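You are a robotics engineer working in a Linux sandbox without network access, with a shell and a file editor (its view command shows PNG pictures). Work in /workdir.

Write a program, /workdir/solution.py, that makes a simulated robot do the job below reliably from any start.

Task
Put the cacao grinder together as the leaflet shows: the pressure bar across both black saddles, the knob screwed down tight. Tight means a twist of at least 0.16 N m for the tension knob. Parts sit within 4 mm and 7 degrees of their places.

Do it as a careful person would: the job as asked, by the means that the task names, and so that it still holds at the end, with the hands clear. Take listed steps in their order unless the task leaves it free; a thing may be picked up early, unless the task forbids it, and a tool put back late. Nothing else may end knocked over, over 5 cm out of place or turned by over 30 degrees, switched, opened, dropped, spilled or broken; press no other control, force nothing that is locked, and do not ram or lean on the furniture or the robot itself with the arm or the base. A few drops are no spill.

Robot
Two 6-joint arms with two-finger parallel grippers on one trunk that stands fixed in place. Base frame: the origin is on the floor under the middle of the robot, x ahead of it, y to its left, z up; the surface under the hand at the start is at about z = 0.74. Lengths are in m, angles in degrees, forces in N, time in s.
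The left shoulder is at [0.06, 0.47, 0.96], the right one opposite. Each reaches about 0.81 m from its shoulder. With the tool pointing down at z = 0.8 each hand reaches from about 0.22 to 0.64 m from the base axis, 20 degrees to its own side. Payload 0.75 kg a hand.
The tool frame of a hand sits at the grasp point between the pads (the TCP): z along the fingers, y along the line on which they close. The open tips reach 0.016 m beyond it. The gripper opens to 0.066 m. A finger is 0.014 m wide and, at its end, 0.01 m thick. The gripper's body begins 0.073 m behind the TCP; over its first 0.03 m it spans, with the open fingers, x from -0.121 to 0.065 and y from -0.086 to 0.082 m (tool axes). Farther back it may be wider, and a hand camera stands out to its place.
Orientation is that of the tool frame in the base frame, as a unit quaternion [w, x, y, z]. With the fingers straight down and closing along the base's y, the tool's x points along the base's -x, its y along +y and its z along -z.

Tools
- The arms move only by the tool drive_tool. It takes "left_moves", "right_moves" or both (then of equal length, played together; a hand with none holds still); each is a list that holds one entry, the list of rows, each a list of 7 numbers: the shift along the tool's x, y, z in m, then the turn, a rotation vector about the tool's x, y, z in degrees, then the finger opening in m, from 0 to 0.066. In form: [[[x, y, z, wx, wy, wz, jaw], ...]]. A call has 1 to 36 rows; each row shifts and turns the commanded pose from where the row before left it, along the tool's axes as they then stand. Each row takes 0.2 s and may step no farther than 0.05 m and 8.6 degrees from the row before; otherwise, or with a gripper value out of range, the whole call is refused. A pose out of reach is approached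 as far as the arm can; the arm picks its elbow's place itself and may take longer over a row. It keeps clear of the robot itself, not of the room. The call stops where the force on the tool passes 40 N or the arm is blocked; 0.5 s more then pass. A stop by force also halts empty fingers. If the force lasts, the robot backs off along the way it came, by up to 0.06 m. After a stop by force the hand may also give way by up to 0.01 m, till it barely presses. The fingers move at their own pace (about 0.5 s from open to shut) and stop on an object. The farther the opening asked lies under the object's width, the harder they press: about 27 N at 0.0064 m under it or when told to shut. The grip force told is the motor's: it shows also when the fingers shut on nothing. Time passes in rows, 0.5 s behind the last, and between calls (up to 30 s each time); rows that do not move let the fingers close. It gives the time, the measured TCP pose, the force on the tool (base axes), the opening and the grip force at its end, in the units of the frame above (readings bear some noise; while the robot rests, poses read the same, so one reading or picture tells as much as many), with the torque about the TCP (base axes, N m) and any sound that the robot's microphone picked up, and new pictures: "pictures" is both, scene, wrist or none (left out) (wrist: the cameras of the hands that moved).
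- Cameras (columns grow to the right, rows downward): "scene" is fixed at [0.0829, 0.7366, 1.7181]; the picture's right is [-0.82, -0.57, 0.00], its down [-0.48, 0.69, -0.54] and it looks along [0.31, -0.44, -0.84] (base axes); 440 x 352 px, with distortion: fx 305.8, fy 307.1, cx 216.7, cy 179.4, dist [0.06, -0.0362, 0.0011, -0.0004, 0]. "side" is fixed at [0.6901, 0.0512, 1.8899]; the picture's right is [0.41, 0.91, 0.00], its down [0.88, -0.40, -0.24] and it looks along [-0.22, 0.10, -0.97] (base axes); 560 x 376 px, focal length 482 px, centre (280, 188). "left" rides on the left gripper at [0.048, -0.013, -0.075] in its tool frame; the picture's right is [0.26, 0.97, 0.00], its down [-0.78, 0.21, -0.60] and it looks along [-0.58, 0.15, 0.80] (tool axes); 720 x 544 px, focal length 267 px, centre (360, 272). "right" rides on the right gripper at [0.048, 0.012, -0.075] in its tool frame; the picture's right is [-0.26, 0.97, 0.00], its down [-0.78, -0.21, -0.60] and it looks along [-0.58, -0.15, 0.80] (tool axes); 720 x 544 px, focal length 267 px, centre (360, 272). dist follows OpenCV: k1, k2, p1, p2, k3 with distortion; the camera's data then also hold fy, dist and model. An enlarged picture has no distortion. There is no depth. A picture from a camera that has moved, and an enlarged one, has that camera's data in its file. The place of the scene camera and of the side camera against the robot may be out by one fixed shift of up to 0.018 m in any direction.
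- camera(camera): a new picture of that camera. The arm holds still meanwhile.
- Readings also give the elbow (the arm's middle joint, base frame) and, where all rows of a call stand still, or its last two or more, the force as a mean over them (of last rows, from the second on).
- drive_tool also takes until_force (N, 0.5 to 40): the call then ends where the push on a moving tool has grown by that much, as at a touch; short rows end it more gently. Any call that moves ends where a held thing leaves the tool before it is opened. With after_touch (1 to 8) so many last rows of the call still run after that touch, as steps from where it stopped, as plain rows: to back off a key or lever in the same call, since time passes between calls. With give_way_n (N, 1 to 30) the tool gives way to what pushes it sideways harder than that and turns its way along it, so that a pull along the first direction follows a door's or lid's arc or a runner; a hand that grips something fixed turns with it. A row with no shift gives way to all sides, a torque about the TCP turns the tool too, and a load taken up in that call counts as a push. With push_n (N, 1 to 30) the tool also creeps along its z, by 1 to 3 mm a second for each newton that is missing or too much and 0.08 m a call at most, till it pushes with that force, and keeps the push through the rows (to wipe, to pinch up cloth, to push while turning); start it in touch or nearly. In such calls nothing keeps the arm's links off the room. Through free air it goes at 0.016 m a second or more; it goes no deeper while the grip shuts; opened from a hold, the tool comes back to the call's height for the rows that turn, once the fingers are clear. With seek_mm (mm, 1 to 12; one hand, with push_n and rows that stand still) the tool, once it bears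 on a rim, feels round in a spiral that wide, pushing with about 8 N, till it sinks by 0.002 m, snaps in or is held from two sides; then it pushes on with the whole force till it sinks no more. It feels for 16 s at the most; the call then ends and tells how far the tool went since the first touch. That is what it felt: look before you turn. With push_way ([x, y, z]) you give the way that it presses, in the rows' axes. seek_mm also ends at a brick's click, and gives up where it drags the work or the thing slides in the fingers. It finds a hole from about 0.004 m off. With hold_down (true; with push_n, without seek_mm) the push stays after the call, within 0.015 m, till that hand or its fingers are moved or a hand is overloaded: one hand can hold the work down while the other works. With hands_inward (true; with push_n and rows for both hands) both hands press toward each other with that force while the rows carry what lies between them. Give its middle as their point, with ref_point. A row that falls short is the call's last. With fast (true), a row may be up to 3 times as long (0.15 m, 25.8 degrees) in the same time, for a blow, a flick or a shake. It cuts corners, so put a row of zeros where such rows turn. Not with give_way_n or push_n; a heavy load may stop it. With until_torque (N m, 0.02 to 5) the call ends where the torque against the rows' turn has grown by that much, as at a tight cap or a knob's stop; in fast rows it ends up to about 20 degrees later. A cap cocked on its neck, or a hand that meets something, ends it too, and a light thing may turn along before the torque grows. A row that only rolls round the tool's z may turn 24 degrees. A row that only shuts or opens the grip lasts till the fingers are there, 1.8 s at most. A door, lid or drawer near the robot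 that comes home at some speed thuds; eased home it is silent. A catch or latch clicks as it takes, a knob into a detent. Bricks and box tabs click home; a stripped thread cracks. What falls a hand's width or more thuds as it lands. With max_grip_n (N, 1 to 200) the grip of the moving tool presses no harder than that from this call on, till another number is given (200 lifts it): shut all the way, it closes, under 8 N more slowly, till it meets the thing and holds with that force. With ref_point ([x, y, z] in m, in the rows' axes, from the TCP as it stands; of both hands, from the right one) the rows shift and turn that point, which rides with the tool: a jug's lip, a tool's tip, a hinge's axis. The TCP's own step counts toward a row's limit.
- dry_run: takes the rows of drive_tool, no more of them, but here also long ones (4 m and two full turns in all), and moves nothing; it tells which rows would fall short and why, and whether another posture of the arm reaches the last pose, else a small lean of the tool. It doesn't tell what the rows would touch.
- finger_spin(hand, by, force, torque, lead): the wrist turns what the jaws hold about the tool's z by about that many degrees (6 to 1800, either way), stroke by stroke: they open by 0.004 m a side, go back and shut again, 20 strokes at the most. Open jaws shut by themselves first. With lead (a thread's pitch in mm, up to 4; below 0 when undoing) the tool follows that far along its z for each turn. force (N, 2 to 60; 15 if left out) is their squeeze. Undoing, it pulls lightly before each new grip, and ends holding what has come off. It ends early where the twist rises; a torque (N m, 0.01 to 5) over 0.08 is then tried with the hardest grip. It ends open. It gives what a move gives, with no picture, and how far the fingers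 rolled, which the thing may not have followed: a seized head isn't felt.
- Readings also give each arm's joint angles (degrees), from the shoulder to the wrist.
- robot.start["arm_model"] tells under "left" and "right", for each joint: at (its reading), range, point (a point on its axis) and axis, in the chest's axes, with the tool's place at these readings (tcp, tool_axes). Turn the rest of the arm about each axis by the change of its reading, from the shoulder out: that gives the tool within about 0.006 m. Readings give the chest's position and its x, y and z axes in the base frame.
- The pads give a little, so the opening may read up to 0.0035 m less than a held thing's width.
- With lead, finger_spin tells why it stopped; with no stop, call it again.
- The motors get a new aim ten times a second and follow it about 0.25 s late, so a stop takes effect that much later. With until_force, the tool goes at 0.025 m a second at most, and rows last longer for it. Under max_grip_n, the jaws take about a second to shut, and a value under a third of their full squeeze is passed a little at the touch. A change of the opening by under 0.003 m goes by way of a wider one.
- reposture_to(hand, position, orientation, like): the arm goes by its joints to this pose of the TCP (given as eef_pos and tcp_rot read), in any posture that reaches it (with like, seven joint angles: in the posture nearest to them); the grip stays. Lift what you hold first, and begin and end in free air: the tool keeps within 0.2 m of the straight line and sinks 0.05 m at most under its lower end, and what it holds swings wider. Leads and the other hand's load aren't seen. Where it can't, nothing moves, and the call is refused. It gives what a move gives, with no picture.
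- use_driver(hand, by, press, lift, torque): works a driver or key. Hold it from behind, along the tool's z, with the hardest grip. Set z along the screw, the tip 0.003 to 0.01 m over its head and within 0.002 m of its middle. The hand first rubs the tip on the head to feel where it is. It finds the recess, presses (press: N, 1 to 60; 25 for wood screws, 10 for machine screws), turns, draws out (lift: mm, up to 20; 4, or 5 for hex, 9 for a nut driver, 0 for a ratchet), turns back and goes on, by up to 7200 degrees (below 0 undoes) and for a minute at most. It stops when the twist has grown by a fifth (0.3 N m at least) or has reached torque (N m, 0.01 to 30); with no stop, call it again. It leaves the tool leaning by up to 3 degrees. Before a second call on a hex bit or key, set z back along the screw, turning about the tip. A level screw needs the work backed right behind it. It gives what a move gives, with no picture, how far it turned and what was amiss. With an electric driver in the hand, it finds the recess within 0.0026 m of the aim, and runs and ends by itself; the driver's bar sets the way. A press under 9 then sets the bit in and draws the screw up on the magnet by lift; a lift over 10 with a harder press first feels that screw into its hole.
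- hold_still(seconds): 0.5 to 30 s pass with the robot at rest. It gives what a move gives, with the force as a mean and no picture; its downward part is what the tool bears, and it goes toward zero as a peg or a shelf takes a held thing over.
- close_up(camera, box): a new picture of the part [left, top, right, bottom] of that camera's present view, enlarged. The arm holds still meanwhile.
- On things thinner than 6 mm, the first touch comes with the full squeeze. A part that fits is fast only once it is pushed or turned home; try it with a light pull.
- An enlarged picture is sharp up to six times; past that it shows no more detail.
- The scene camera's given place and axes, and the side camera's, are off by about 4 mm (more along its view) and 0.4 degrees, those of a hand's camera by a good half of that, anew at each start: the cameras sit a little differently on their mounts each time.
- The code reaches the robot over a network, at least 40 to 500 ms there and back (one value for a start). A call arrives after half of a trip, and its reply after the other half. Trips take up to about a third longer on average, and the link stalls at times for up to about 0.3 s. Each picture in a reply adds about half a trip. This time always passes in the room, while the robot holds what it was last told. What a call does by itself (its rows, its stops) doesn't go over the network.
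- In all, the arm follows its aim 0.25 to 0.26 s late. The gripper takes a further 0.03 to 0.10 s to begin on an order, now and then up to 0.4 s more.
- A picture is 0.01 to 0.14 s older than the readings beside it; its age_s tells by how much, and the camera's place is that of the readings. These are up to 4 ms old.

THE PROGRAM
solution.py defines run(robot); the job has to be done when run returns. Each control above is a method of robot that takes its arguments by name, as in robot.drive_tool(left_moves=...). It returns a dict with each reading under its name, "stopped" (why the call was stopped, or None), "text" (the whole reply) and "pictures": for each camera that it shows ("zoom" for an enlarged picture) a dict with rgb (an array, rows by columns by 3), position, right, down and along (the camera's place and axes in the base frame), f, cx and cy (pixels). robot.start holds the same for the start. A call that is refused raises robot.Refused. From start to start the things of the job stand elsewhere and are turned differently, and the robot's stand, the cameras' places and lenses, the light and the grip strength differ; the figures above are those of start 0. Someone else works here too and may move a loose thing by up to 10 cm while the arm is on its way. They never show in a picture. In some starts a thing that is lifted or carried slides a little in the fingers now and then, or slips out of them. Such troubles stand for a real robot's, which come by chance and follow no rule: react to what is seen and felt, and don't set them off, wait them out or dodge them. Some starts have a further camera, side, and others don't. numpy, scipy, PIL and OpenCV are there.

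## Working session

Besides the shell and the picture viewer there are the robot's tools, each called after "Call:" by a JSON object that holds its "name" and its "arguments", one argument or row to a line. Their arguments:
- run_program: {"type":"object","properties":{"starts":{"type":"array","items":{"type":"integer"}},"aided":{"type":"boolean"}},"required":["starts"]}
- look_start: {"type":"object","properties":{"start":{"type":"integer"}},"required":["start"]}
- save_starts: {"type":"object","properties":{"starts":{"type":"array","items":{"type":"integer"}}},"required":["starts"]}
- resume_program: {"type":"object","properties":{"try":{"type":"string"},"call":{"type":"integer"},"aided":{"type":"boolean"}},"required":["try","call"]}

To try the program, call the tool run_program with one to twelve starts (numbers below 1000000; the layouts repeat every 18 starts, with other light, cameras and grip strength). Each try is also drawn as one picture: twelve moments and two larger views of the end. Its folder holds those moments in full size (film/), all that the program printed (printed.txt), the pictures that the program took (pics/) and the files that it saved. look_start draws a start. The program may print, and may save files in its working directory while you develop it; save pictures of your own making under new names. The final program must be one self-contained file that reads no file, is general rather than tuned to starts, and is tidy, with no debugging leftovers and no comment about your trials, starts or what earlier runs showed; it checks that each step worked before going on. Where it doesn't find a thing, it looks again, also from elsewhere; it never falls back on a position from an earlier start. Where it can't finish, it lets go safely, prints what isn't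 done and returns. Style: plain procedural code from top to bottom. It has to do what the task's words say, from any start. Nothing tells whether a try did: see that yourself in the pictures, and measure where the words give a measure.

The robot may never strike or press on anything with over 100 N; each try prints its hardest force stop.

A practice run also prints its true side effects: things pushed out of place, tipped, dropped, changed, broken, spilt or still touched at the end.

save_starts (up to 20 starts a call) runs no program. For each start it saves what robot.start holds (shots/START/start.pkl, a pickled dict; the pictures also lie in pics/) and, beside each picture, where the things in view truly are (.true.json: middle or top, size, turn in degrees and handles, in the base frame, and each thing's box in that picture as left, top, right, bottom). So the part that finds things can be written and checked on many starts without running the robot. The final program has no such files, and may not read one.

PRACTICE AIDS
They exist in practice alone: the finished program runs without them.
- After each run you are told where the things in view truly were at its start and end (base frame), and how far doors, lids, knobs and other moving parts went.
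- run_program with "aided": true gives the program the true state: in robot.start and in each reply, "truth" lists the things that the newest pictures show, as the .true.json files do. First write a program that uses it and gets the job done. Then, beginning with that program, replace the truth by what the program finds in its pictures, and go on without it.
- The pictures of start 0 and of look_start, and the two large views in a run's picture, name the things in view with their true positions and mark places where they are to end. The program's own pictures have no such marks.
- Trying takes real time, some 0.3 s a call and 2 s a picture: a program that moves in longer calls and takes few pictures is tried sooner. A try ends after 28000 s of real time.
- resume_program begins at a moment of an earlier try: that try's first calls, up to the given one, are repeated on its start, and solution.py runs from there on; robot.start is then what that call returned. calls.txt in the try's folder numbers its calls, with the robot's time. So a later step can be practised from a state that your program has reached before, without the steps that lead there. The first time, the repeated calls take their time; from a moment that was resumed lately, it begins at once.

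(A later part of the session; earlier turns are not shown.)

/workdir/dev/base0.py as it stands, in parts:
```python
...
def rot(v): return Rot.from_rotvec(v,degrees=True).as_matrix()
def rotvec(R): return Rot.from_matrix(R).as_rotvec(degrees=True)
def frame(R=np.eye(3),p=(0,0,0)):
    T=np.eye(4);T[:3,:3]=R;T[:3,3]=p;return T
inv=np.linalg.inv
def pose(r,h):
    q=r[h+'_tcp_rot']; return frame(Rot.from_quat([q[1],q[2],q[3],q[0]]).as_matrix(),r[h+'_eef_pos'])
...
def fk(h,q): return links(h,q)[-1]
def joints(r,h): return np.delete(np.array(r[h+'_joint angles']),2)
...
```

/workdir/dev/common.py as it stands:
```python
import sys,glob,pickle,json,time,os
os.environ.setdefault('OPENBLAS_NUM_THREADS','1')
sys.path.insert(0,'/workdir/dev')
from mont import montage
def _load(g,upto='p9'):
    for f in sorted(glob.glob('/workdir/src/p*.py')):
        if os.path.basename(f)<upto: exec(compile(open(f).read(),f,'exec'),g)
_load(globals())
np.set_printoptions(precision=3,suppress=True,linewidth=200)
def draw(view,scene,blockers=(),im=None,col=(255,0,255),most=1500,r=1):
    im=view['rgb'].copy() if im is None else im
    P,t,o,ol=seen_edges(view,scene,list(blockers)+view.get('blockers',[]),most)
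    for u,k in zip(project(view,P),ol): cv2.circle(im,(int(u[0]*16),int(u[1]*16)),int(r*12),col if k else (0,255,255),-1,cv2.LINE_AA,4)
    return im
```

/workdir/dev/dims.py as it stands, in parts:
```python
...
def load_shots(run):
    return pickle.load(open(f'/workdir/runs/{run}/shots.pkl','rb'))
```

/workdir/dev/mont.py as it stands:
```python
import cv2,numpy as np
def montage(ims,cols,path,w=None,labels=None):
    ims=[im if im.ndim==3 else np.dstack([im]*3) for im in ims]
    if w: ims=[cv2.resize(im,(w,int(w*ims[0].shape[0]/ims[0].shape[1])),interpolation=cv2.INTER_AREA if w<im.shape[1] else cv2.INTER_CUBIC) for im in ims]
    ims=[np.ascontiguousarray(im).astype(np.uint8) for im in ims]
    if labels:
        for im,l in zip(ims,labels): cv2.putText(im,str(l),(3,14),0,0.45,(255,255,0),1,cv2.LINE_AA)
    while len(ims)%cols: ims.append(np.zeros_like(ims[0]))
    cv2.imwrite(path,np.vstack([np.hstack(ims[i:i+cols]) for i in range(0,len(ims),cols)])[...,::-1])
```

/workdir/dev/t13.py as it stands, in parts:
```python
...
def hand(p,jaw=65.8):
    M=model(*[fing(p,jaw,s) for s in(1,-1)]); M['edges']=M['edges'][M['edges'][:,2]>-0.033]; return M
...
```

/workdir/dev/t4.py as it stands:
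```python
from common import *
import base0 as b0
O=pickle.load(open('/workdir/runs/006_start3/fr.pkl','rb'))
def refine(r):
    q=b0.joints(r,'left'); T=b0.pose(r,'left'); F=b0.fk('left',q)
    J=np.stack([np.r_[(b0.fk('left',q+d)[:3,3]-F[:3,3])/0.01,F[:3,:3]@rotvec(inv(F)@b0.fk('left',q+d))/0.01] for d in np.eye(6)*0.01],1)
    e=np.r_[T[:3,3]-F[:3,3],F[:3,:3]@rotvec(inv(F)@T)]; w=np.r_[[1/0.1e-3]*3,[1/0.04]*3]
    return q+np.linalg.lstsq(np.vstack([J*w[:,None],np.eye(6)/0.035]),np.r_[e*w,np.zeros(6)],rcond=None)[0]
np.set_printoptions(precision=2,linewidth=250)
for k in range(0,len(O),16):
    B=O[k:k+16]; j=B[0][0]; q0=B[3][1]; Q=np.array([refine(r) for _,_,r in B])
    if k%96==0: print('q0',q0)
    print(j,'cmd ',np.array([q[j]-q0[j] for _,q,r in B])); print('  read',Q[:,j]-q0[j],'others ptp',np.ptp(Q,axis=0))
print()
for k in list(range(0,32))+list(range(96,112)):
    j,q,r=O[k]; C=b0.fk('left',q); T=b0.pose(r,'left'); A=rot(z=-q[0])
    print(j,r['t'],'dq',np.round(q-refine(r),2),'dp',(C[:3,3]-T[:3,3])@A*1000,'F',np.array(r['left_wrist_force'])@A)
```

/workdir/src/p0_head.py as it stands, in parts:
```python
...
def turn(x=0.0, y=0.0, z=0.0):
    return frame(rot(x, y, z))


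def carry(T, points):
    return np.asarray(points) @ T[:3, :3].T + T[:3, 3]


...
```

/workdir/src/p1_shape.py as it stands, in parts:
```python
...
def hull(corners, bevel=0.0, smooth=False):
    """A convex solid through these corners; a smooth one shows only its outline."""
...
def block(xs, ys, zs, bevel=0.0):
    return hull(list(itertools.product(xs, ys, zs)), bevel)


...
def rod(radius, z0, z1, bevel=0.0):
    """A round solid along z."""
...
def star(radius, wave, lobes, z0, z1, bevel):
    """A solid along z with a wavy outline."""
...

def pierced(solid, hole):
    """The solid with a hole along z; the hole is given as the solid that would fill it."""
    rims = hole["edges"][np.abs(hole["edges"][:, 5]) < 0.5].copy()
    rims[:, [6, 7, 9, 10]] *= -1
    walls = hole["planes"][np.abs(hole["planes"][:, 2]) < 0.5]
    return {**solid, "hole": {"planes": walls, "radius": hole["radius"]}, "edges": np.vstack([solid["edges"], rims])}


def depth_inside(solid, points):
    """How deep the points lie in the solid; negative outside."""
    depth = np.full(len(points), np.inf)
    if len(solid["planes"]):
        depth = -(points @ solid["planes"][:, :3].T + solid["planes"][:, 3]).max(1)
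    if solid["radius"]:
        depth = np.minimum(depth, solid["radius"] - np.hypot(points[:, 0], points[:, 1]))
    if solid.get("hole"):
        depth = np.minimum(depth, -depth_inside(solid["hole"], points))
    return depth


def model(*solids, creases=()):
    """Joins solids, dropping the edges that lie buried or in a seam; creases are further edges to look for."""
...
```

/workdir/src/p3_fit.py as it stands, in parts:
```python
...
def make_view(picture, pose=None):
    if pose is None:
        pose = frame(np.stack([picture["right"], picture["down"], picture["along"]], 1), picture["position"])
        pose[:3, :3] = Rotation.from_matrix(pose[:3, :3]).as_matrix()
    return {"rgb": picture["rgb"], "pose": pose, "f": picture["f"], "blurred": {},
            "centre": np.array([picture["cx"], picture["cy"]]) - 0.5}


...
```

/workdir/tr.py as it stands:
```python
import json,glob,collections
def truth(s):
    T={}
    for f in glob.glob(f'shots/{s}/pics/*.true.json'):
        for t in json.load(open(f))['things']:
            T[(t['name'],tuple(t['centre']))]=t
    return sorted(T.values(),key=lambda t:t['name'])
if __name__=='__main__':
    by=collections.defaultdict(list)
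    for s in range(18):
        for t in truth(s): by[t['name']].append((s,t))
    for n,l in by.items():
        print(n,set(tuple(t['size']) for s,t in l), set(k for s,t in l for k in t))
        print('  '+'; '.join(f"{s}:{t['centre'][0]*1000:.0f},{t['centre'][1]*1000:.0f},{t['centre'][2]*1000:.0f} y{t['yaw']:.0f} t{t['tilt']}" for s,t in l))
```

View /workdir/pics/a.png

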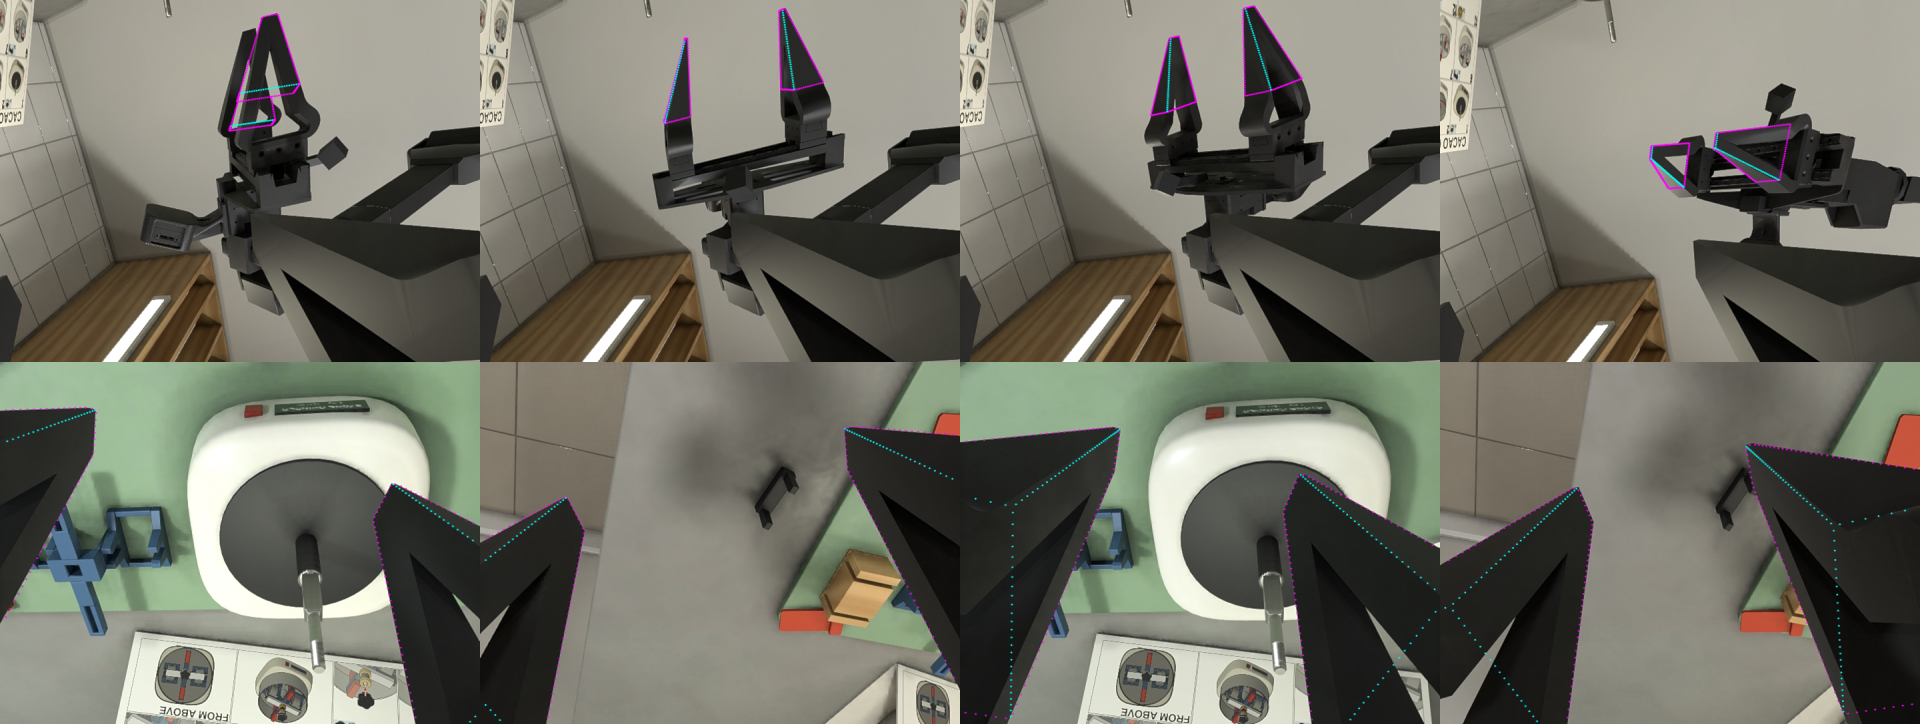

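```bash
cd /workdir
cat > dev/t17.py <<'E'
from m_rest import *
S=load_shots('007_start8'); H=pickle.load(open('/tmp/hand.pkl','rb'))
def fing(jaw,s):
    y=jaw/2
    return [hull([(x,s*(y+d),z) for xs,ds,z in L for x in xs for d in ds]) for L in([((-5,5),(0,1.8),16),((-23.3,15),(5.2,25.4),-35)],[((-23.3,15),(5.2,25.4),-35),((-29,26),(6,29),-47),((-31,26),(7,29),-57),((-26,18),(8,29),-73)])]
B=fing(66,1)+fing(66,-1)+[block((-30,20),(-86,82),(-103,-73)),block((40,65),(-24,-2),(-95,-73)),block((-121,-85),(-23,23),(-125,-88)),block((-85,-30),(-16,16),(-125,-103)),block((-40,25),(-25,25),(-200,-103))]
ims=[]
for k,i in enumerate((1,3,5,7,9,11,13)):
    if k==5: continue
    v=make_view(S[i][4]); v['pose']=H[k][0]; v['rgb']=np.clip((v['rgb']/255.)**0.55*300,0,255).astype(np.uint8)
    im=v['rgb'].copy()
    for b in B: im=draw(v,[(model(b),H[k][1])],im=im,most=300,r=0.8)
    ims.append(im[:480,130:620])
montage(ims,3,'/workdir/pics/a.png',w=600)
import tr,base0 as b0
os.chdir('/workdir')
for s in range(18):
    d=pickle.load(open(f'shots/{s}/start.pkl','rb')); t={x['name']:x for x in tr.truth(s)}; b=t['grinder base']; c=t['runner cradle']; dr=t['grinder drum']
    D=lambda x,sg=1:round(float(np.hypot(x['centre'][0]-.06,x['centre'][1]-.47*sg)),3)
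    print(s,b['centre'][:2],b['yaw'],b['foot_top_z'][0],'base',D(b),'drum',D(dr),'cradle',D(c),D(c,-1),c['yaw'],'fk',[np.round(gap(b0.fk(h,b0.joints(d,h)),b0.pose(d,h))[0]*1000,1) for h in('left','right')],'side' in d['pictures'])
E
cd dev; python t17.py
```

```text
0 [0.525, 0.322] 86.0 0.754 base 0.488 drum 0.52 cradle 0.602 0.757 -90.0 fk [np.float64(0.4), np.float64(0.5)] True
1 [0.517, 0.167] -91.0 0.754 base 0.548 drum 0.481 cradle 0.712 0.644 -91.0 fk [np.float64(0.5), np.float64(0.3)] True
2 [0.515, 0.215] -90.0 0.754 base 0.522 drum 0.517 cradle 0.68 0.68 -90.0 fk [np.float64(0.7), np.float64(0.6)] True
3 [0.462, 0.16] -90.0 0.754 base 0.508 drum 0.43 cradle 0.684 0.603 -90.0 fk [np.float64(0.3), np.float64(0.1)] True
4 [0.51, 0.234] -90.0 0.754 base 0.508 drum 0.528 cradle 0.663 0.689 -90.0 fk [np.float64(0.4), np.float64(0.7)] True
5 [0.512, 0.21] -90.0 0.754 base 0.521 drum 0.474 cradle 0.689 0.655 96.0 fk [np.float64(0.7), np.float64(0.6)] True
6 [0.511, 0.293] -89.0 0.754 base 0.484 drum 0.471 cradle 0.627 0.736 -89.0 fk [np.float64(0.5), np.float64(0.8)] True
7 [0.634, 0.232] 3.0 0.754 base 0.621 drum 0.547 cradle 0.7 0.743 -89.0 fk [np.float64(0.5), np.float64(0.3)] True
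8 [0.515, 0.321] -92.0 0.754 base 0.479 drum 0.537 cradle 0.605 0.751 -92.0 fk [np.float64(0.4), np.float64(0.4)] True
9 [0.519, 0.179] -90.0 0.754 base 0.543 drum 0.516 cradle 0.707 0.658 -90.0 fk [np.float64(0.3), np.float64(0.8)] True
10 [0.512, 0.11] -90.0 0.754 base 0.578 drum 0.501 cradle 0.78 0.635 5.0 fk [np.float64(0.4), np.float64(0.6)] True
11 [0.469, 0.088] -90.0 0.754 base 0.56 drum 0.456 cradle 0.745 0.563 -90.0 fk [np.float64(0.8), np.float64(0.5)] True
12 [0.511, 0.306] -91.0 0.754 base 0.48 drum 0.543 cradle 0.604 0.752 94.0 fk [np.float64(0.2), np.float64(0.2)] True
13 [0.467, 0.265] -90.0 0.754 base 0.456 drum 0.391 cradle 0.605 0.655 -177.0 fk [np.float64(0.3), np.float64(0.3)] True
14 [0.561, 0.264] -91.0 0.754 base 0.542 drum 0.553 cradle 0.681 0.744 -91.0 fk [np.float64(0.6), np.float64(0.7)] True
15 [0.512, 0.21] -90.0 0.754 base 0.521 drum 0.481 cradle 0.707 0.681 -101.0 fk [np.float64(0.3), np.float64(0.7)] True
16 [0.562, 0.26] -90.0 0.754 base 0.544 drum 0.537 cradle 0.686 0.745 -90.0 fk [np.float64(0.4), np.float64(0.5)] True
17 [0.511, 0.16] -90.0 0.754 base 0.547 drum 0.503 cradle 0.75 0.657 -5.0 fk [np.float64(0.7), np.float64(0.2)] True
```

View /workdir/pics/a.png

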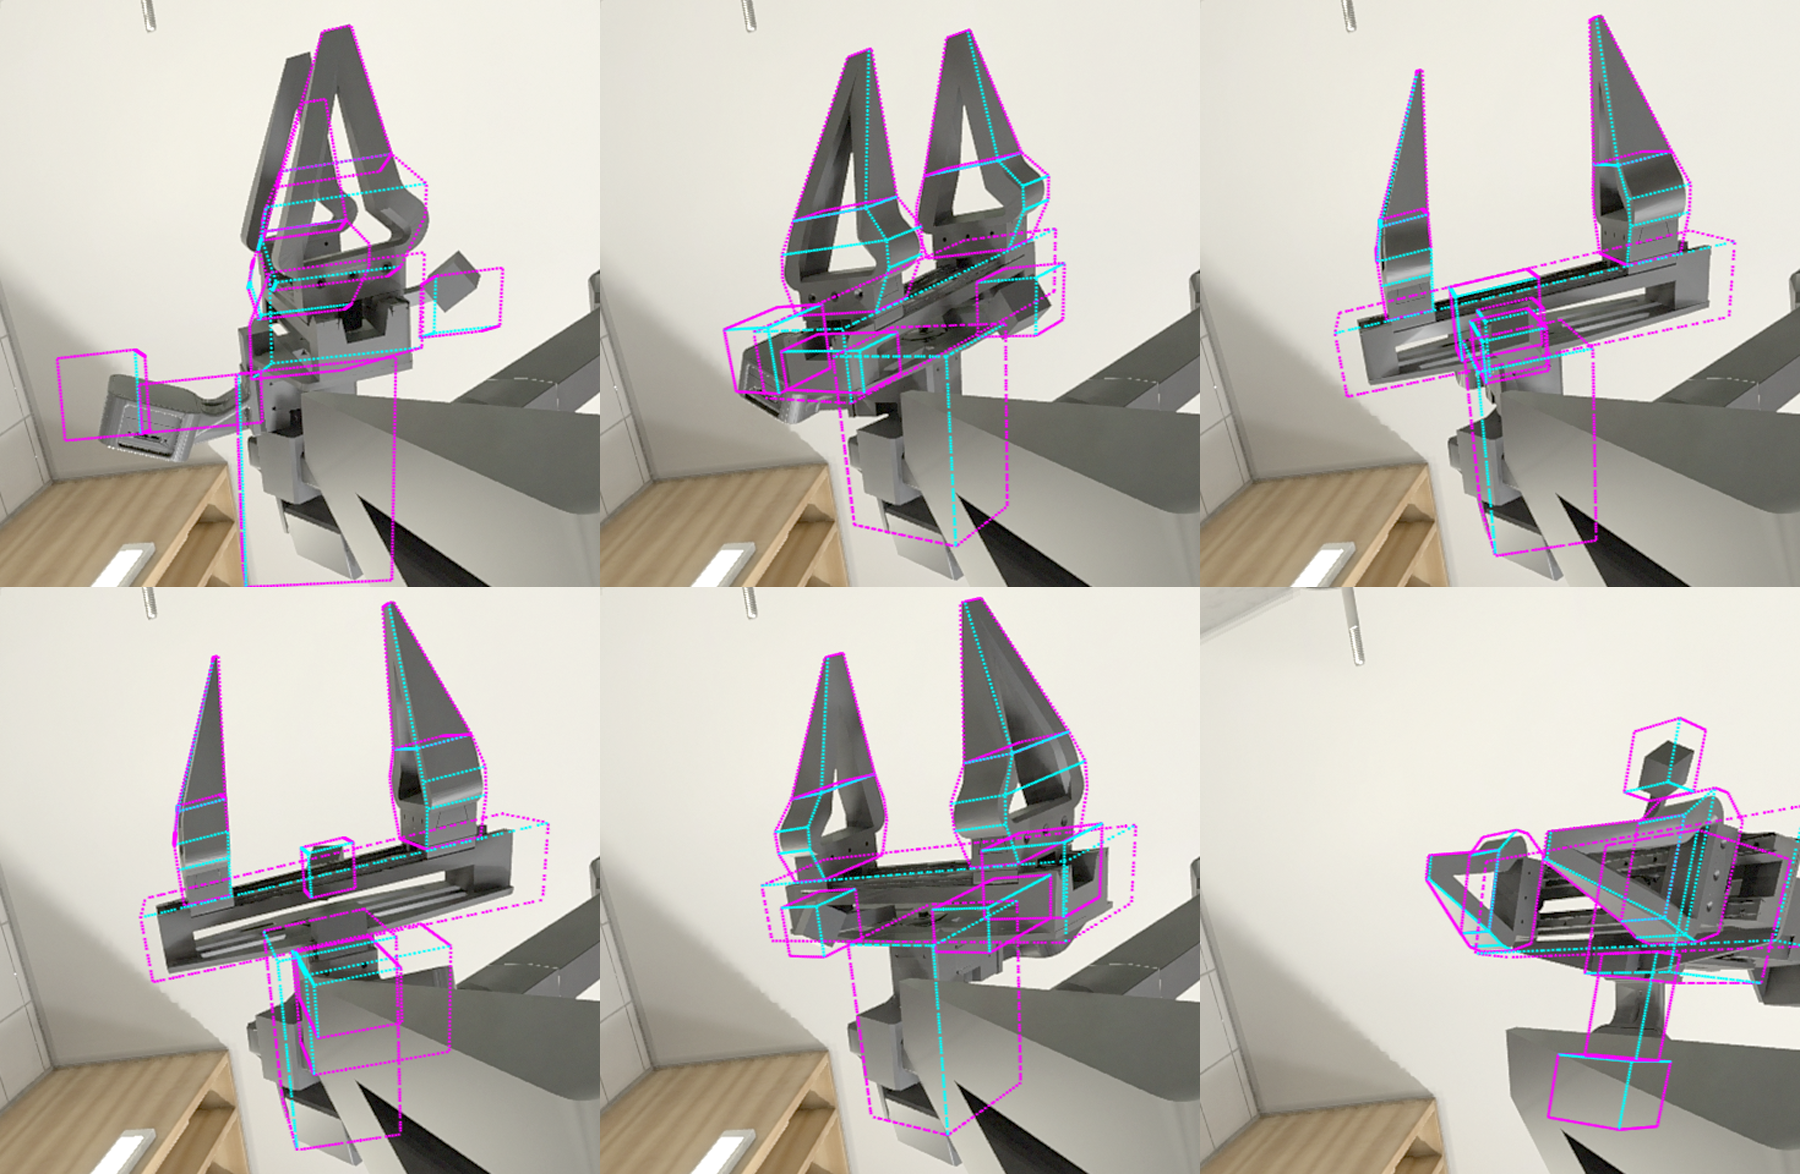

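```bash
cd /workdir/dev; python t4.py | cut -c1-190 | head -42; python t2.py | grep -A0 'off+flex+mount' | cut -c1-260
```

```text
q0 [37.15 14.69 70.7  -0.62 89.65  7.12]
0 cmd  [ 0.6   0.3   0.15  0.   -0.15 -0.3  -0.45 -0.6  -0.3  -0.15  0.    0.15  0.3   0.45  0.6   0.  ]
  read [ 0.35  0.33  0.17  0.   -0.33 -0.63 -0.63 -0.63 -0.63 -0.42 -0.26 -0.15  0.05  0.33  0.33  0.11] others ptp [0.98 0.55 0.71 0.32 0.42 0.6 ]
1 cmd  [ 2.4  1.2  0.6  0.  -0.6 -1.2 -1.8 -2.4 -1.2 -0.6  0.   0.6  1.2  1.8  2.4  0. ]
  read [ 1.45  1.49  1.48  1.49  0.99  0.04 -0.27 -0.88 -0.97 -1.   -0.71 -0.01  0.56  0.91  1.38  1.38] others ptp [0.14 2.49 0.22 0.18 0.21 0.06]
2 cmd  [ 1.8   0.9   0.45  0.   -0.45 -0.9  -1.35 -1.8  -0.9  -0.45  0.    0.45  0.9   1.35  1.8   0.  ]
  read [ 1.37  0.97  0.88  0.47 -0.31 -0.43 -0.79 -1.41 -1.28 -0.9  -0.42 -0.    0.66  1.    1.57  0.93] others ptp [0.08 0.3  2.99 0.14 0.36 0.05]
3 cmd  [ 1.2  0.6  0.3  0.  -0.3 -0.6 -0.9 -1.2 -0.6 -0.3  0.   0.3  0.6  0.9  1.2  0. ]
  read [ 1.2   1.15  0.59  0.53 -0.09 -0.09 -0.6  -0.67 -0.59 -0.36  0.23  0.23  0.44  1.01  1.4   0.55] others ptp [0.12 0.2  0.37 2.07 0.34 0.14]
4 cmd  [ 1.2  0.6  0.3  0.  -0.3 -0.6 -0.9 -1.2 -0.6 -0.3  0.   0.3  0.6  0.9  1.2  0. ]
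  read [ 1.12  0.63  0.6  -0.   -0.06 -0.65 -0.65 -0.65 -0.64 -0.51  0.03  0.33  0.49  0.51  1.02  0.32] others ptp [0.1  0.18 0.14 0.05 1.78 0.35]
5 cmd  [ 1.2  0.6  0.3  0.  -0.3 -0.6 -0.9 -1.2 -0.6 -0.3  0.   0.3  0.6  0.9  1.2  0. ]
  read [ 0.51  0.51  0.18  0.12 -0.21 -0.59 -0.8  -1.29 -0.98 -0.81 -0.28  0.11  0.11  0.5   0.7  -0.21] others ptp [0.04 0.1  0.11 0.24 0.37 2.  ]
q0 [ 33.21  41.7   31.87  -0.29 101.44   3.14]
0 cmd  [ 0.6   0.3   0.15  0.   -0.15 -0.3  -0.45 -0.6  -0.3  -0.15  0.    0.15  0.3   0.45  0.6   0.  ]
  read [ 0.37  0.3   0.12 -0.   -0.1  -0.35 -0.42 -0.5  -0.51 -0.39 -0.26 -0.11  0.01  0.18  0.32  0.02] others ptp [0.88 0.45 1.6  0.11 0.83 0.33]
1 cmd  [ 2.4  1.2  0.6  0.  -0.6 -1.2 -1.8 -2.4 -1.2 -0.6  0.   0.6  1.2  1.8  2.4  0. ]
  read [2.62 3.34 3.11 3.   3.04 1.77 0.49 0.6  0.32 0.29 0.2  0.28 0.92 1.43 2.05 2.48] others ptp [0.14 3.14 3.18 0.12 1.97 0.1 ]
2 cmd  [ 1.8   0.9   0.45  0.   -0.45 -0.9  -1.35 -1.8  -0.9  -0.45  0.    0.45  0.9   1.35  1.8   0.  ]
  read [ 0.62  0.24  0.1  -0.25 -0.79 -1.58 -2.2  -2.48 -2.2  -2.01 -1.78 -1.11 -0.39 -0.39 -0.22 -0.83] others ptp [0.08 0.65 3.1  0.21 0.57 0.09]
3 cmd  [ 1.2  0.6  0.3  0.  -0.3 -0.6 -0.9 -1.2 -0.6 -0.3  0.   0.3  0.6  0.9  1.2  0. ]
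  read [ 1.23  1.01  1.    0.59  0.19  0.19 -0.25 -0.7  -0.36 -0.31 -0.16  0.48  0.68  1.1   1.3   0.87] others ptp [0.09 0.44 1.31 2.   1.   0.35]
4 cmd  [ 1.2  0.6  0.3  0.  -0.3 -0.6 -0.9 -1.2 -0.6 -0.3  0.   0.3  0.6  0.9  1.2  0. ]
  read [ 1.44  1.39  1.27  1.27  0.97  0.14 -0.15 -0.18 -0.15 -0.22  0.27  1.35  1.13  1.23  1.21  1.07] others ptp [0.06 0.46 1.22 0.31 1.66 0.05]
5 cmd  [ 1.2  0.6  0.3  0.  -0.3 -0.6 -0.9 -1.2 -0.6 -0.3  0.   0.3  0.6  0.9  1.2  0. ]
  read [ 0.77  0.6   0.45  0.2  -0.18 -0.52 -0.83 -1.11 -0.83 -0.83 -0.52 -0.24  0.18  0.47  0.57  0.07] others ptp [0.06 0.51 1.16 0.34 0.83 1.88]

0 5.2 dq [ 0.25 -1.45  0.51 -0.23 -0.14  0.03] dp [-3.43 -1.2   8.7 ] F [17.03  0.54  5.8 ]
0 6.1 dq [-0.03 -1.39  0.32 -0.19 -0.02  0.1 ] dp [-3.26  0.93  9.2 ] F [13.22 -1.47  2.6 ]
0 6.9 dq [-0.02 -1.41  0.33 -0.2  -0.01  0.23] dp [-3.43  0.86  9.3 ] F [15.5  -0.38  5.7 ]
0 7.7 dq [-0.   -1.38  0.33 -0.19 -0.03  0.29] dp [-3.26  0.66  9.1 ] F [15.28 -0.97  5.6 ]
0 8.5 dq [ 0.18 -1.38  0.25 -0.43  0.    0.34] dp [-3.08  0.11  9.5 ] F [17.36  0.06  6.8 ]
0 9.4 dq [ 0.33 -1.22  0.01 -0.51  0.05  0.41] dp [-2.31 -0.74  9.5 ] F [18.26 -0.19  6.2 ]
0 10.2 dq [ 0.18 -1.21 -0.01 -0.51  0.04  0.42] dp [-2.11  0.34  9.5 ] F [17.18 -0.29  6.1 ]
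0 11.1 dq [ 0.03 -1.21  0.03 -0.33  0.07  0.21] dp [-2.42  0.93  9.3 ] F [ 6.96  0.18 -1.2 ]
0 11.9 dq [ 0.33 -1.1  -0.16 -0.36  0.28  0.21] dp [-2.39 -1.3   9.4 ] F [18.   -0.01  6.1 ]
0 12.7 dq [ 0.27 -1.08 -0.2  -0.33  0.21  0.11] dp [-1.88 -0.99  9.5 ] F [ 7.42 -0.04 -0.8 ]
0 13.6 dq [ 0.26 -1.03 -0.2  -0.22  0.06  0.09] dp [-1.31 -1.25  9.2 ] F [ 0.16  0.62 -5.4 ]
0 14.4 dq [ 0.3  -1.   -0.2  -0.23  0.1   0.15] dp [-1.33 -1.57  9.  ] F [ 4.88  0.2  -2.1 ]
0 15.2 dq [ 0.25 -0.99 -0.19 -0.24  0.09  0.11] dp [-1.32 -1.11  8.9 ] F [ 3.51  0.68 -1.5 ]
0 16.0 dq [ 0.12 -0.97 -0.15 -0.22  0.09 -0.18] dp [-1.53 -0.19  8.4 ] F [ 5.99  1.08 -0.9 ]
0 16.9 dq [ 0.27 -0.9  -0.19 -0.41  0.04  0.1 ] dp [-1.07 -0.65  8.1 ] F [9.92 0.09 1.8 ]
left off+flex+mount rms [0.27 0.34 0.22 0.06 0.07 0.05] off [ 1.3  -0.33 -0.2  -2.79 -1.7   0.94] flex [ 0.    0.03  0.11  0.61 -0.17 -0.12] dir [-0. -0. -0.  0.  0.  0.] mount [ 1.29 -0.24 -1.29 -0.06  0.1   0.05] sg [0. 0. 0. 0. 0. 0.]
--
right off+flex+mount rms [0.11 0.07 0.16 0.03 0.05 0.03] off [ 0.84 -0.02 -0.29 -1.86 -0.67  2.08] flex [ 0.    0.    0.06  0.17 -0.18 -0.3 ] dir [-0.  0.  0. -0.  0.  0.] mount [ 1.72  1.93 -1.99 -0.03  0.16  0.12] sg [0. 0. 0. 0. 0. 0.]
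```

```bash
cd /workdir; df -h . | tail -1; python - <<'E'
s=open('src/p1_shape.py').read()
a=s.index('def pierced'); b=s.index('def depth_inside')
s=s[:a]+'''def pierced(solid, hole, *mouths):
    """The solid with a hole along z. The hole, and its chamfered mouth, are given as the solids that fill them."""
    rims = np.vstack([filler["edges"] for filler in (hole, *mouths)])
    rims = rims[np.abs(rims[:, 5]) < 0.5]
    rims[:, [6, 7, 9, 10]] *= -1
    walls = hole["planes"][np.abs(hole["planes"][:, 2]) < 0.5]
    return {**solid, "hole": {"planes": walls, "radius": hole["radius"]}, "edges": np.vstack([solid["edges"], rims])}


'''+s[b:]
open('src/p1_shape.py','w').write(s)
E
cat > src/p2_parts.py <<'E'


# ---------------------------------------------------------------- the parts and the hand
# In the grinder's frame x runs along the runners' axles, the front looks along -y and z = 0 is its foot.

def square(half, z0, z1, bevel=0.0):
    return block((-half, half), (-half, half), (z0, z1), bevel)


def base_shape():
    angle = np.radians(np.arange(0, 360, 9))
    outline = np.stack([np.cos(angle), np.sin(angle)], 1)
    outline /= norm(outline, 3.69, axis=1, keepdims=True)
    body = hull([(*point * half, z) for half, z in ((100, 4), (98, 45), (96.4, 59.9), (85, 70.4))
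                 for point in outline], smooth=True)
    return model(body, rod(71.6, 70.4, 72.3), *SHAFT["solids"])


def cradle_shape():
    solids = [pierced(block((-22.75, 22.75), (-12.9, 12.9), (40.6, 59), 0.35), square(7.46, 40.6, 59))]
    for s in (1, -1):
        solids.append(pierced(block((-7.9, 7.9), (s * 12.9, s * 86), (47, 58.9), 0.35),
                              block((-2.95, 2.95), (s * 43.86, s * 81.55), (47, 58.9))))
        for xs in ((s * 23.6, s * 32.45), (s * 68.9, s * 77.6)):
            foot = ((33.94, 0), (33.94, 8.75), (16.97, 15.8))
            prong = ((4.54, 15.8), (16.97, 15.8), (11.95, 41), (6.38, 41), (4.54, 37.8))
            solids.append(hull([(x, k * y, z) for x in xs for k in (1, -1) for y, z in foot], 0.35))
            solids += [hull([(x, k * y, z) for x in xs for y, z in prong], 0.35) for k in (1, -1)]
        solids += [block((s * 32.45, s * 68.9), (k * 28.4, k * 33.94), (0, 8.4), 0.35) for k in (1, -1)]
    return model(*solids)


def finger(side, opening, grown=0.0):
    """The two solids of a finger in the tool frame, the opening in mm."""
    layers = (((-5, 5), (0, 1.8), 16 + grown), ((-23.3, 15), (5.2, 25.4), -35), ((-29, 27), (6, 29), -47),
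              ((-31, 27), (7, 29), -57), ((-26, 18), (8, 29), -73))
    return [hull([(x + i * grown, side * (opening / 2 + y + j * grown), z) for xs, ys, z in part
                  for i, x in zip((-1, 1), xs) for j, y in zip((-1, 1), ys)]) for part in (layers[:2], layers[1:])]


SHAFT = model(rod(8.7, 72.3, 123), square(5.9, 123, 165), square(4.4, 165, 167), rod(3.85, 167, 206.3),
              rod(2.95, 206.3, 208))
SHAPES = {
    "base": base_shape(),
    "drum": model(pierced(rod(95, 0, 72), rod(93.1, 0, 72)), pierced(rod(93.1, 0, 12), rod(9.3, 0, 12)),
                  pierced(rod(15.75, 12, 49.2), rod(9.3, 12, 49.2)),
                  pierced(rod(15.15, 49.2, 50.4), rod(9.3, 49.2, 50.4))),
    "ring": model(pierced(rod(16, 0, 8), rod(9, 1, 7), rod(9.9, 0, 8))),
    "cradle": cradle_shape(),
    "runner": model(rod(26, -16.3, 16.3, 2), rod(4, -26.5, 26.5, 0.8)),
    "saddle": model(block((-26.6, 26.6), (-7.9, 7.9), (26.5, 38), 0.8),
                    *[block((s * 18.65, s * 26.65), (-4, 4), (0, 26.5), 0.6) for s in (1, -1)]),
    "scraper": model(block((-21, 21), (-6.8, 6.8), (62.1, 78), 1.2), block((-18.2, 18.2), (-2, 2), (0, 62.1), 0.5)),
    "bar": model(pierced(block((-68, 68), (-11, 11), (0, 10), 0.2), square(7.15, 0, 10))),
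    "seat": model(pierced(rod(13, 0, 8), rod(4.4, 0.8, 7.2), rod(5.2, 0, 8))),
    "spring": model(pierced(rod(9.2, 0, 20, 1), rod(6.8, 0, 20))),
    "knob": model(star(17.8, 1.75, 5, 12.5, 25, 1.7), rod(9.9, 0, 12.5)),
}
HAND_BODY = [block((-30, 20), (-84, 82), (-103, -74)), block((40, 64), (-24, 24), (-92, -68)),
             block((-119, -78), (-23, 23), (-130, -95)), block((-78, -30), (-18, 18), (-125, -103)),
             block((-42, 28), (-30, 30), (-230, -103))]
E
cat > src/p4_arm.py <<'E'


# ---------------------------------------------------------------- the arms
# An arm's joints read off their true angles by an offset and by some give under gravity ("errors" holds the
# six offsets and the six gives). "eye" is its camera's pose in the tool frame.

SHOULDER = np.array([0.06, 0.47, 0.96])
UPPER_ARM, FOREARM, HAND = np.array([0.05958, 0.0, 0.30005]), 0.3, 0.19977
LOWEST = np.array([-170, -100, 24, -170, 10, -172])
HIGHEST = np.array([170, 67, 172, 170, 119, 172])
DOWN = np.diag([-1.0, 1.0, -1.0])
OPEN = 0.066


def chain(side, q):
    """The frames of the six joints, each turning about its own z, y, y, x, y, x; the tool's frame comes last."""
    steps = (frame(rot(z=-side * q[0]), SHOULDER * [1, side, 1]), turn(y=q[1]), frame(rot(y=q[2] - 90), UPPER_ARM),
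             turn(x=-side * q[3]), frame(rot(y=q[4]), (FOREARM, 0, 0)), turn(x=-side * q[5]),
             frame(rot(y=90), (HAND, 0, 0)))
    return list(itertools.accumulate(steps, np.matmul))


def jacobian(side, q, point):
    """How the point (m) and the tool's turn (degrees) change with each degree of each joint."""
    frames = chain(side, q)[:6]
    axes = np.array([T[:3, k] * (1 if k == 1 else -side) for T, k in zip(frames, (2, 1, 1, 0, 1, 0))])
    return np.hstack([np.radians(np.cross(axes, point - np.array(frames)[:, :3, 3])), axes]).T


def gravity_torque(arm, q):
    frames = chain(arm["side"], q)
    masses = ((0.8, 1, (0.02, 0, 0.2)), (0.32, 2, (0.1, 0, 0)), (0.41, 3, (0.25, 0, 0)), (0.12, 4, (0.045, 0, 0)),
              (0.62, 6, (-0.012, 0, -0.11)), (arm["load"], 6, (0, 0, 0.02)))
    return sum(np.degrees(jacobian(arm["side"], q, carry(frames[link], at))[2]) * -9.81 * mass * (np.arange(6) <= link)
               for mass, link, at in masses)


def joint_errors(arm, q):
    return arm["errors"][:6] + arm["errors"][6:] * gravity_torque(arm, q)


def tool_pose(arm, q=None):
    """Where the tool truly is at these readings."""
    q = arm["q"] if q is None else q
    return chain(arm["side"], q + joint_errors(arm, q))[-1]


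def solve(side, poses):
    """The true joint angles, elbow up, for each tool pose; not a number where it is out of reach."""
    R = poses[..., :3, :3]
    x, y, z = np.moveaxis(poses[..., :3, 3] - HAND * R[..., 2] - SHOULDER * [1, side, 1], -1, 0)
    heading, out, upper = np.arctan2(y, x), np.hypot(x, y), norm(UPPER_ARM)
    cosine = (upper ** 2 + out ** 2 + z ** 2 - FOREARM ** 2) / (2 * upper * np.hypot(out, z))
    rise = np.arctan2(z, out) + np.arccos(np.where(np.abs(cosine) < 1, cosine, np.nan))
    dip = -np.arctan2(z - upper * np.sin(rise), out - upper * np.cos(rise))
    along = np.stack([np.cos(heading) * np.cos(dip), np.sin(heading) * np.cos(dip), -np.sin(dip)], -1)
    across = np.stack([-np.sin(heading), np.cos(heading), 0 * heading], -1)
    M = np.stack([along, across, np.cross(along, across)], -2) @ R
    shoulder = np.arctan2(UPPER_ARM[2], UPPER_ARM[0]) - rise
    return np.degrees(np.stack([-side * heading, shoulder, dip + np.pi / 2 - shoulder,
                                -side * np.arctan2(M[..., 1, 2], -M[..., 2, 2]), np.arccos(M[..., 0, 2].clip(-1, 1)),
                                -side * np.arctan2(M[..., 0, 1], -M[..., 0, 0])], -1))


def within_limits(q):
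    bracket_at_forearm = (np.abs(q[..., 5]) > 120) & (q[..., 4] > 104)
    return ((q > LOWEST) & (q < HIGHEST)).all(-1) & ~bracket_at_forearm


def joints_for(arm, T):
    """The readings at which the tool truly is at T, or None."""
    q = solve(arm["side"], T)
    if np.isnan(q).any():
        return None
    return q - joint_errors(arm, q - arm["errors"][:6])


def read_pose(arm, reply):
    w, x, y, z = reply[arm["hand"] + "_tcp_rot"]
    return frame(Rotation.from_quat([x, y, z, w]).as_matrix(), reply[arm["hand"] + "_eef_pos"])


def take_readings(arm, reply):
    """Keeps the opening and the joint angles, sharpened by the pose reading."""
    q = np.delete(np.array(reply[arm["hand"] + "_joint angles"], float), 2)
    read, reckoned = read_pose(arm, reply), chain(arm["side"], q)[-1]
    miss = np.r_[read[:3, 3] - reckoned[:3, 3], rotvec(read @ inv(reckoned))]
    weight = np.repeat([1 / (0.1 * MM), 1 / 0.04], 3)
    slopes = np.vstack([jacobian(arm["side"], q, read[:3, 3]) * weight[:, None], np.eye(6) / 0.035])
    arm["q"] = q + np.linalg.lstsq(slopes, np.r_[miss * weight, np.zeros(6)], rcond=None)[0]
    arm["opening"] = reply[arm["hand"] + "_gripper_width"]


def make_arm(robot, hand):
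    arm = {"robot": robot, "hand": hand, "side": 1 if hand == "left" else -1, "errors": np.zeros(12), "load": 0.0,
           "jaw": OPEN, "held": None, "drag": np.zeros((3, 6)), "way": np.zeros(6, int)}
    take_readings(arm, robot.start)
    arm["eye"] = inv(read_pose(arm, robot.start)) @ make_view(robot.start["pictures"][hand])["pose"]
    arm["aim"], arm["goal"], arm["command"] = arm["q"], arm["q"], read_pose(arm, robot.start)
    return arm


def send(arm, aims, pace=1.0, rest=0, **options):
    """Runs the motors' aim through these joint angles. Tells whether it got through without a stop."""
    poses, last = [], arm["aim"]
    for aim in aims:
        count = 1
        while True:
            steps = [chain(arm["side"], q)[-1] for q in np.linspace(last, aim, count + 1)]
            longest = max(max(np.array(gap(a, b)) / [0.045, 8.0]) for a, b in zip(steps, steps[1:])) / pace
            if longest <= 1:
                break
            count = max(count + 1, int(count * longest))
        poses, last = poses + steps[1:], aim
    poses += [poses[-1] if poses else arm["command"]] * rest
    moves = [inv(a) @ b for a, b in zip([arm["command"]] + poses, poses)]
    rows = [[float(x) for x in (*move[:3, 3], *rotvec(move), arm["jaw"])] for move in moves]
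    arm["aim"], arm["command"] = last, poses[-1]
    for first in range(0, len(rows), 36):
        arm["reply"] = arm["robot"].drive_tool(**{arm["hand"] + "_moves": [rows[first:first + 36]]}, **options)
        take_readings(arm, arm["reply"])
        if arm["reply"]["stopped"]:
            arm["aim"], arm["goal"], arm["command"] = arm["q"], arm["q"], read_pose(arm, arm["reply"])
            return False
    return True


def lead(arm, q, way):
    """How far a motor's aim must lie from q for the joint to get there, moving this way (1, -1; 0: at rest)."""
    torque = gravity_torque(arm, q)
    usual = way * (FRICTION + FRICTION_GROWTH * np.abs(torque)) - SAG * torque
    learnt = arm["drag"][way, np.arange(6)]
    return usual + np.where(way == 0, arm["drag"][1:].mean(0), learnt)


FRICTION = np.array([0.25, 0.9, 0.35, 0.3, 0.25, 0.4])
FRICTION_GROWTH = np.zeros(6)
SAG = np.zeros(6)


def follow(arm, path, pace=1.0, free=True, **options):
    """Moves the joints through these readings, leading each by its friction; in free air it learns that lead."""
    aims, last, start = [], arm["q"], arm["q"]
    for q in path:
        arm["way"] = np.where(np.abs(q - last) > 0.04, np.sign(q - last), arm["way"]).astype(int)
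        aims.append(q + lead(arm, q, arm["way"]))
        last = q
    arm["goal"] = last
    if not send(arm, aims, pace, **options):
        return False
    moved = (arm["q"] - start) * arm["way"] > 0.15
    if free:
        arm["drag"][arm["way"], np.arange(6)] += 0.5 * moved * np.clip(last - arm["q"], -1, 1)
    return True
E
cat > dev/load.py <<'E'
import glob,os
def load(g,upto='p9z'):
    for f in sorted(glob.glob('/workdir/src/p*.py')):
        if os.path.basename(f)<upto: exec(compile(open(f).read(),f,'exec'),g)
E
cat > dev/t18.py <<'E'
from common import *
import base0 as b0
q=np.array([30,10,70,20,80,-40.])
for h,s in(('left',1),('right',-1)):
    T=chain(s,q)[-1]; print(gap(T,b0.fk(h,q)),solve(s,T)); J=jacobian(s,q,T[:3,3]); print(J[:3,3]*1000,(chain(s,q+[0,0,0,.01,0,0])[-1]-T)[:3,3]*1e5, gravity_torque({'side':s,'load':0},q))
t=time.time()
for i in range(100): gravity_torque({'side':1,'load':0},q)
print((time.time()-t)*10,'ms')
S=pickle.load(open('/workdir/runs/007_start8/shots.pkl','rb'))
print(gap(make_view(S[42][4])['pose'],make_view(S[43][4])['pose']),S[42][4]['f'],S[42][4]['cx'],S[43][4]['f'],S[43][4]['cx'],S[43][4]['cy'])
def down(p,yaw=0,pitch=0,spin=0): return frame(rot(z=yaw)@rot(y=-pitch)@DOWN@rot(z=spin),p)
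for s,L in((1,[((.33,.62,1.05),0,0,0),((.33,.28,1.06),0,-5,0),((.33,.0,1.04),-60,15,-60),((.55,.62,1.04),0,5,0),((.55,.30,1.05),-20,10,-20),((.5,.08,1.05),-40,28,-40),((.68,.42,1.03),-5,35,160),((.62,.14,1.05),-30,45,-150),((.45,.35,1.05),-70,25,80),((.40,.10,1.05),10,20,-20)]),
   (-1,[((.33,-.3,1.05),0,0,0),((.33,-.02,1.04),55,12,55),((.55,-.32,1.04),15,5,15),((.52,-.08,1.05),40,28,40),((.64,-.2,1.05),25,40,150),((.42,-.1,1.05),80,25,-60),((.4,-.05,1.04),10,25,20)])):
    for p in L: q=solve(s,down(*p)); print(p,q.round(0),within_limits(q))
E
cd dev; python t18.py
```

```text
/dev/vda        252G  2.4G   79G   3% /
(np.float64(0.0002613719305284306), np.float64(1.5198021355606948e-14)) [ 30.  10.  70.  20.  80. -40.]
[-1.7899 -2.6924  1.1565] [-1.7899 -2.6922  1.1568] [ 0.      5.7173  3.6927 -0.2388  0.248   0.0033]
(np.float64(0.0002613719305284306), np.float64(1.5198021355606948e-14)) [ 30.  10.  70.  20.  80. -40.]
[-1.7899  2.6924  1.1565] [-1.7899  2.6922  1.1568] [ 0.      5.7173  3.6927 -0.2388  0.248   0.0033]
2.11367130279541 ms
(np.float64(9.999999999998899e-05), np.float64(0.01286360331343748)) 266.9 360.0 800.6 327.9 706.8
((0.33, 0.62, 1.05), 0, 0, 0) [-29.  -9. 103.  -0.  87. -29.] True
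((0.33, 0.28, 1.06), 0, -5, 0) [33. -3. 94.  3. 93. 34.] True
((0.33, 0.0, 1.04), -60, 15, -60) [60. 28. 56. -0. 82. 60.] True
((0.55, 0.62, 1.04), 0, 5, 0) [-18.  29.  51.   2.  94. -17.] True
((0.55, 0.3, 1.05), -20, 10, -20) [19. 27. 55.  0. 89. 19.] True
((0.5, 0.08, 1.05), -40, 28, -40) [42. 29. 55. -1. 68. 42.] True
((0.68, 0.42, 1.03), -5, 35, 160) [   5.   31.   57.    0.   57. -161.] True
((0.62, 0.14, 1.05), -30, 45, -150) [ 31.  32.  57.  -1.  46. 151.] True
((0.45, 0.35, 1.05), -70, 25, 80) [   6.    1.   94.   23.   74. -148.] True
((0.4, 0.1, 1.05), 10, 20, -20) [ 54.  23.  63. -18.  86.  84.] True
((0.33, -0.3, 1.05), 0, 0, 0) [ 32.  -8. 101.   0.  87.  32.] True
((0.33, -0.02, 1.04), 55, 12, 55) [59. 26. 58. -1. 84. 59.] True
((0.55, -0.32, 1.04), 15, 5, 15) [17. 29. 52. -0. 94. 17.] True
((0.52, -0.08, 1.05), 40, 28, 40) [40. 33. 48. -0. 71. 40.] True
((0.64, -0.2, 1.05), 25, 40, 150) [ 25.  33.  53.   0.  54. 150.] True
((0.42, -0.1, 1.05), 80, 25, -60) [  40.   18.   71.   17.   72. -103.] True
((0.4, -0.05, 1.04), 10, 25, 20) [ 58.  25.  62. -19.  76.  70.] True
```

```bash
cd /workdir; cat > solution.py <<'E'
import sys,pickle,os; sys.path.insert(0,'/workdir/dev')
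from load import load; load(globals())
def down(p,yaw=0,pitch=0,spin=0): return frame(rot(z=yaw)@rot(y=-pitch)@DOWN@rot(z=spin),p)
SURVEY={'left':[((.33,.62,1.05),0,0,0),((.55,.62,1.04),0,5,0),((.55,.30,1.05),-20,10,-20),((.33,.28,1.06),0,-5,0),((.33,.0,1.05),-60,15,-60),((.40,.10,1.05),10,20,-20),((.5,.08,1.05),-40,28,-40),((.62,.14,1.05),-30,45,-150),((.45,.35,1.05),-70,25,80),((.68,.42,1.04),-5,35,160)],
 'right':[((.33,-.3,1.05),0,0,0),((.33,-.02,1.05),55,12,55),((.4,-.05,1.05),10,25,20),((.52,-.08,1.05),40,28,40),((.55,-.32,1.04),15,5,15),((.64,-.2,1.05),25,40,150),((.42,-.1,1.05),80,25,-60)]}
def run(robot):
    A={h:make_arm(robot,h) for h in('left','right')}; V=[]; LOG=[]
    def log(a,tag): LOG.append((tag,a['hand'],a['aim'].copy(),a['goal'].copy(),a['q'].copy(),a['way'].copy(),gravity_torque(a,a['q']),a['reply']['t']))
    def park(a): follow(a,[solve(a['side'],down((.3,.47*a['side'],1.1)))]); log(a,'park')
    R=A['right']; T=down((.3,-.47,1.1)); q=Rotation.from_matrix(T[:3,:3]).as_quat()
    r=robot.reposture_to(hand='right',position=[float(x) for x in T[:3,3]],orientation=[float(q[3]),*map(float,q[:3])]); take_readings(R,r); R['command']=T; R['aim']=solve(-1,T); R['reply']=r; log(R,'repost')
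    open('repost.txt','w').write(r['text'])
    for h in('left','right'):
        a=A[h]
        for p in SURVEY[h]:
            follow(a,[solve(a['side'],down(*p))],pictures='wrist'); log(a,'survey')
            V.append((h,a['q'].copy(),a['opening'],a['reply']['pictures'][h]))
            for box in([20,0,380,272],[340,0,700,272]): V.append((h,a['q'].copy(),a['opening'],robot.close_up(camera=h,box=box)['pictures']['zoom']))
        park(a)
    pickle.dump((V,{h:A[h]['eye'] for h in A},robot.start['truth']),open('survey.pkl','wb'))
    a=A['left']; rng=np.random.default_rng(int(a['q'][0]*1000)%1000)
    q0=solve(1,down((.52,.25,1.03),-25,20,0)); follow(a,[q0])
    for k in range(14):
        q=q0+rng.normal(size=6)*[2,0.7,1,3,3,5]; follow(a,[q],pace=0.3); log(a,'far')
        mode=k%3
        for it in range(3):
            dq=rng.choice([-1,0,1],size=6)*rng.uniform(0.05,0.3,6)*[1,0,1,2,2,1]; way=np.where(dq!=0,np.sign(dq),a['way']).astype(int)
            aim=np.where(way==a['way'],a['aim']+dq,a['q']+dq+lead(a,a['q'],way)); a['way']=way; a['goal']=a['q']+dq
            send(a,list(np.linspace(a['aim'],aim,(2,4,8)[mode])[1:])); log(a,'fine%d'%mode)
    pickle.dump(LOG,open('log.pkl','wb'))
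E
```

```text
(no output)
```

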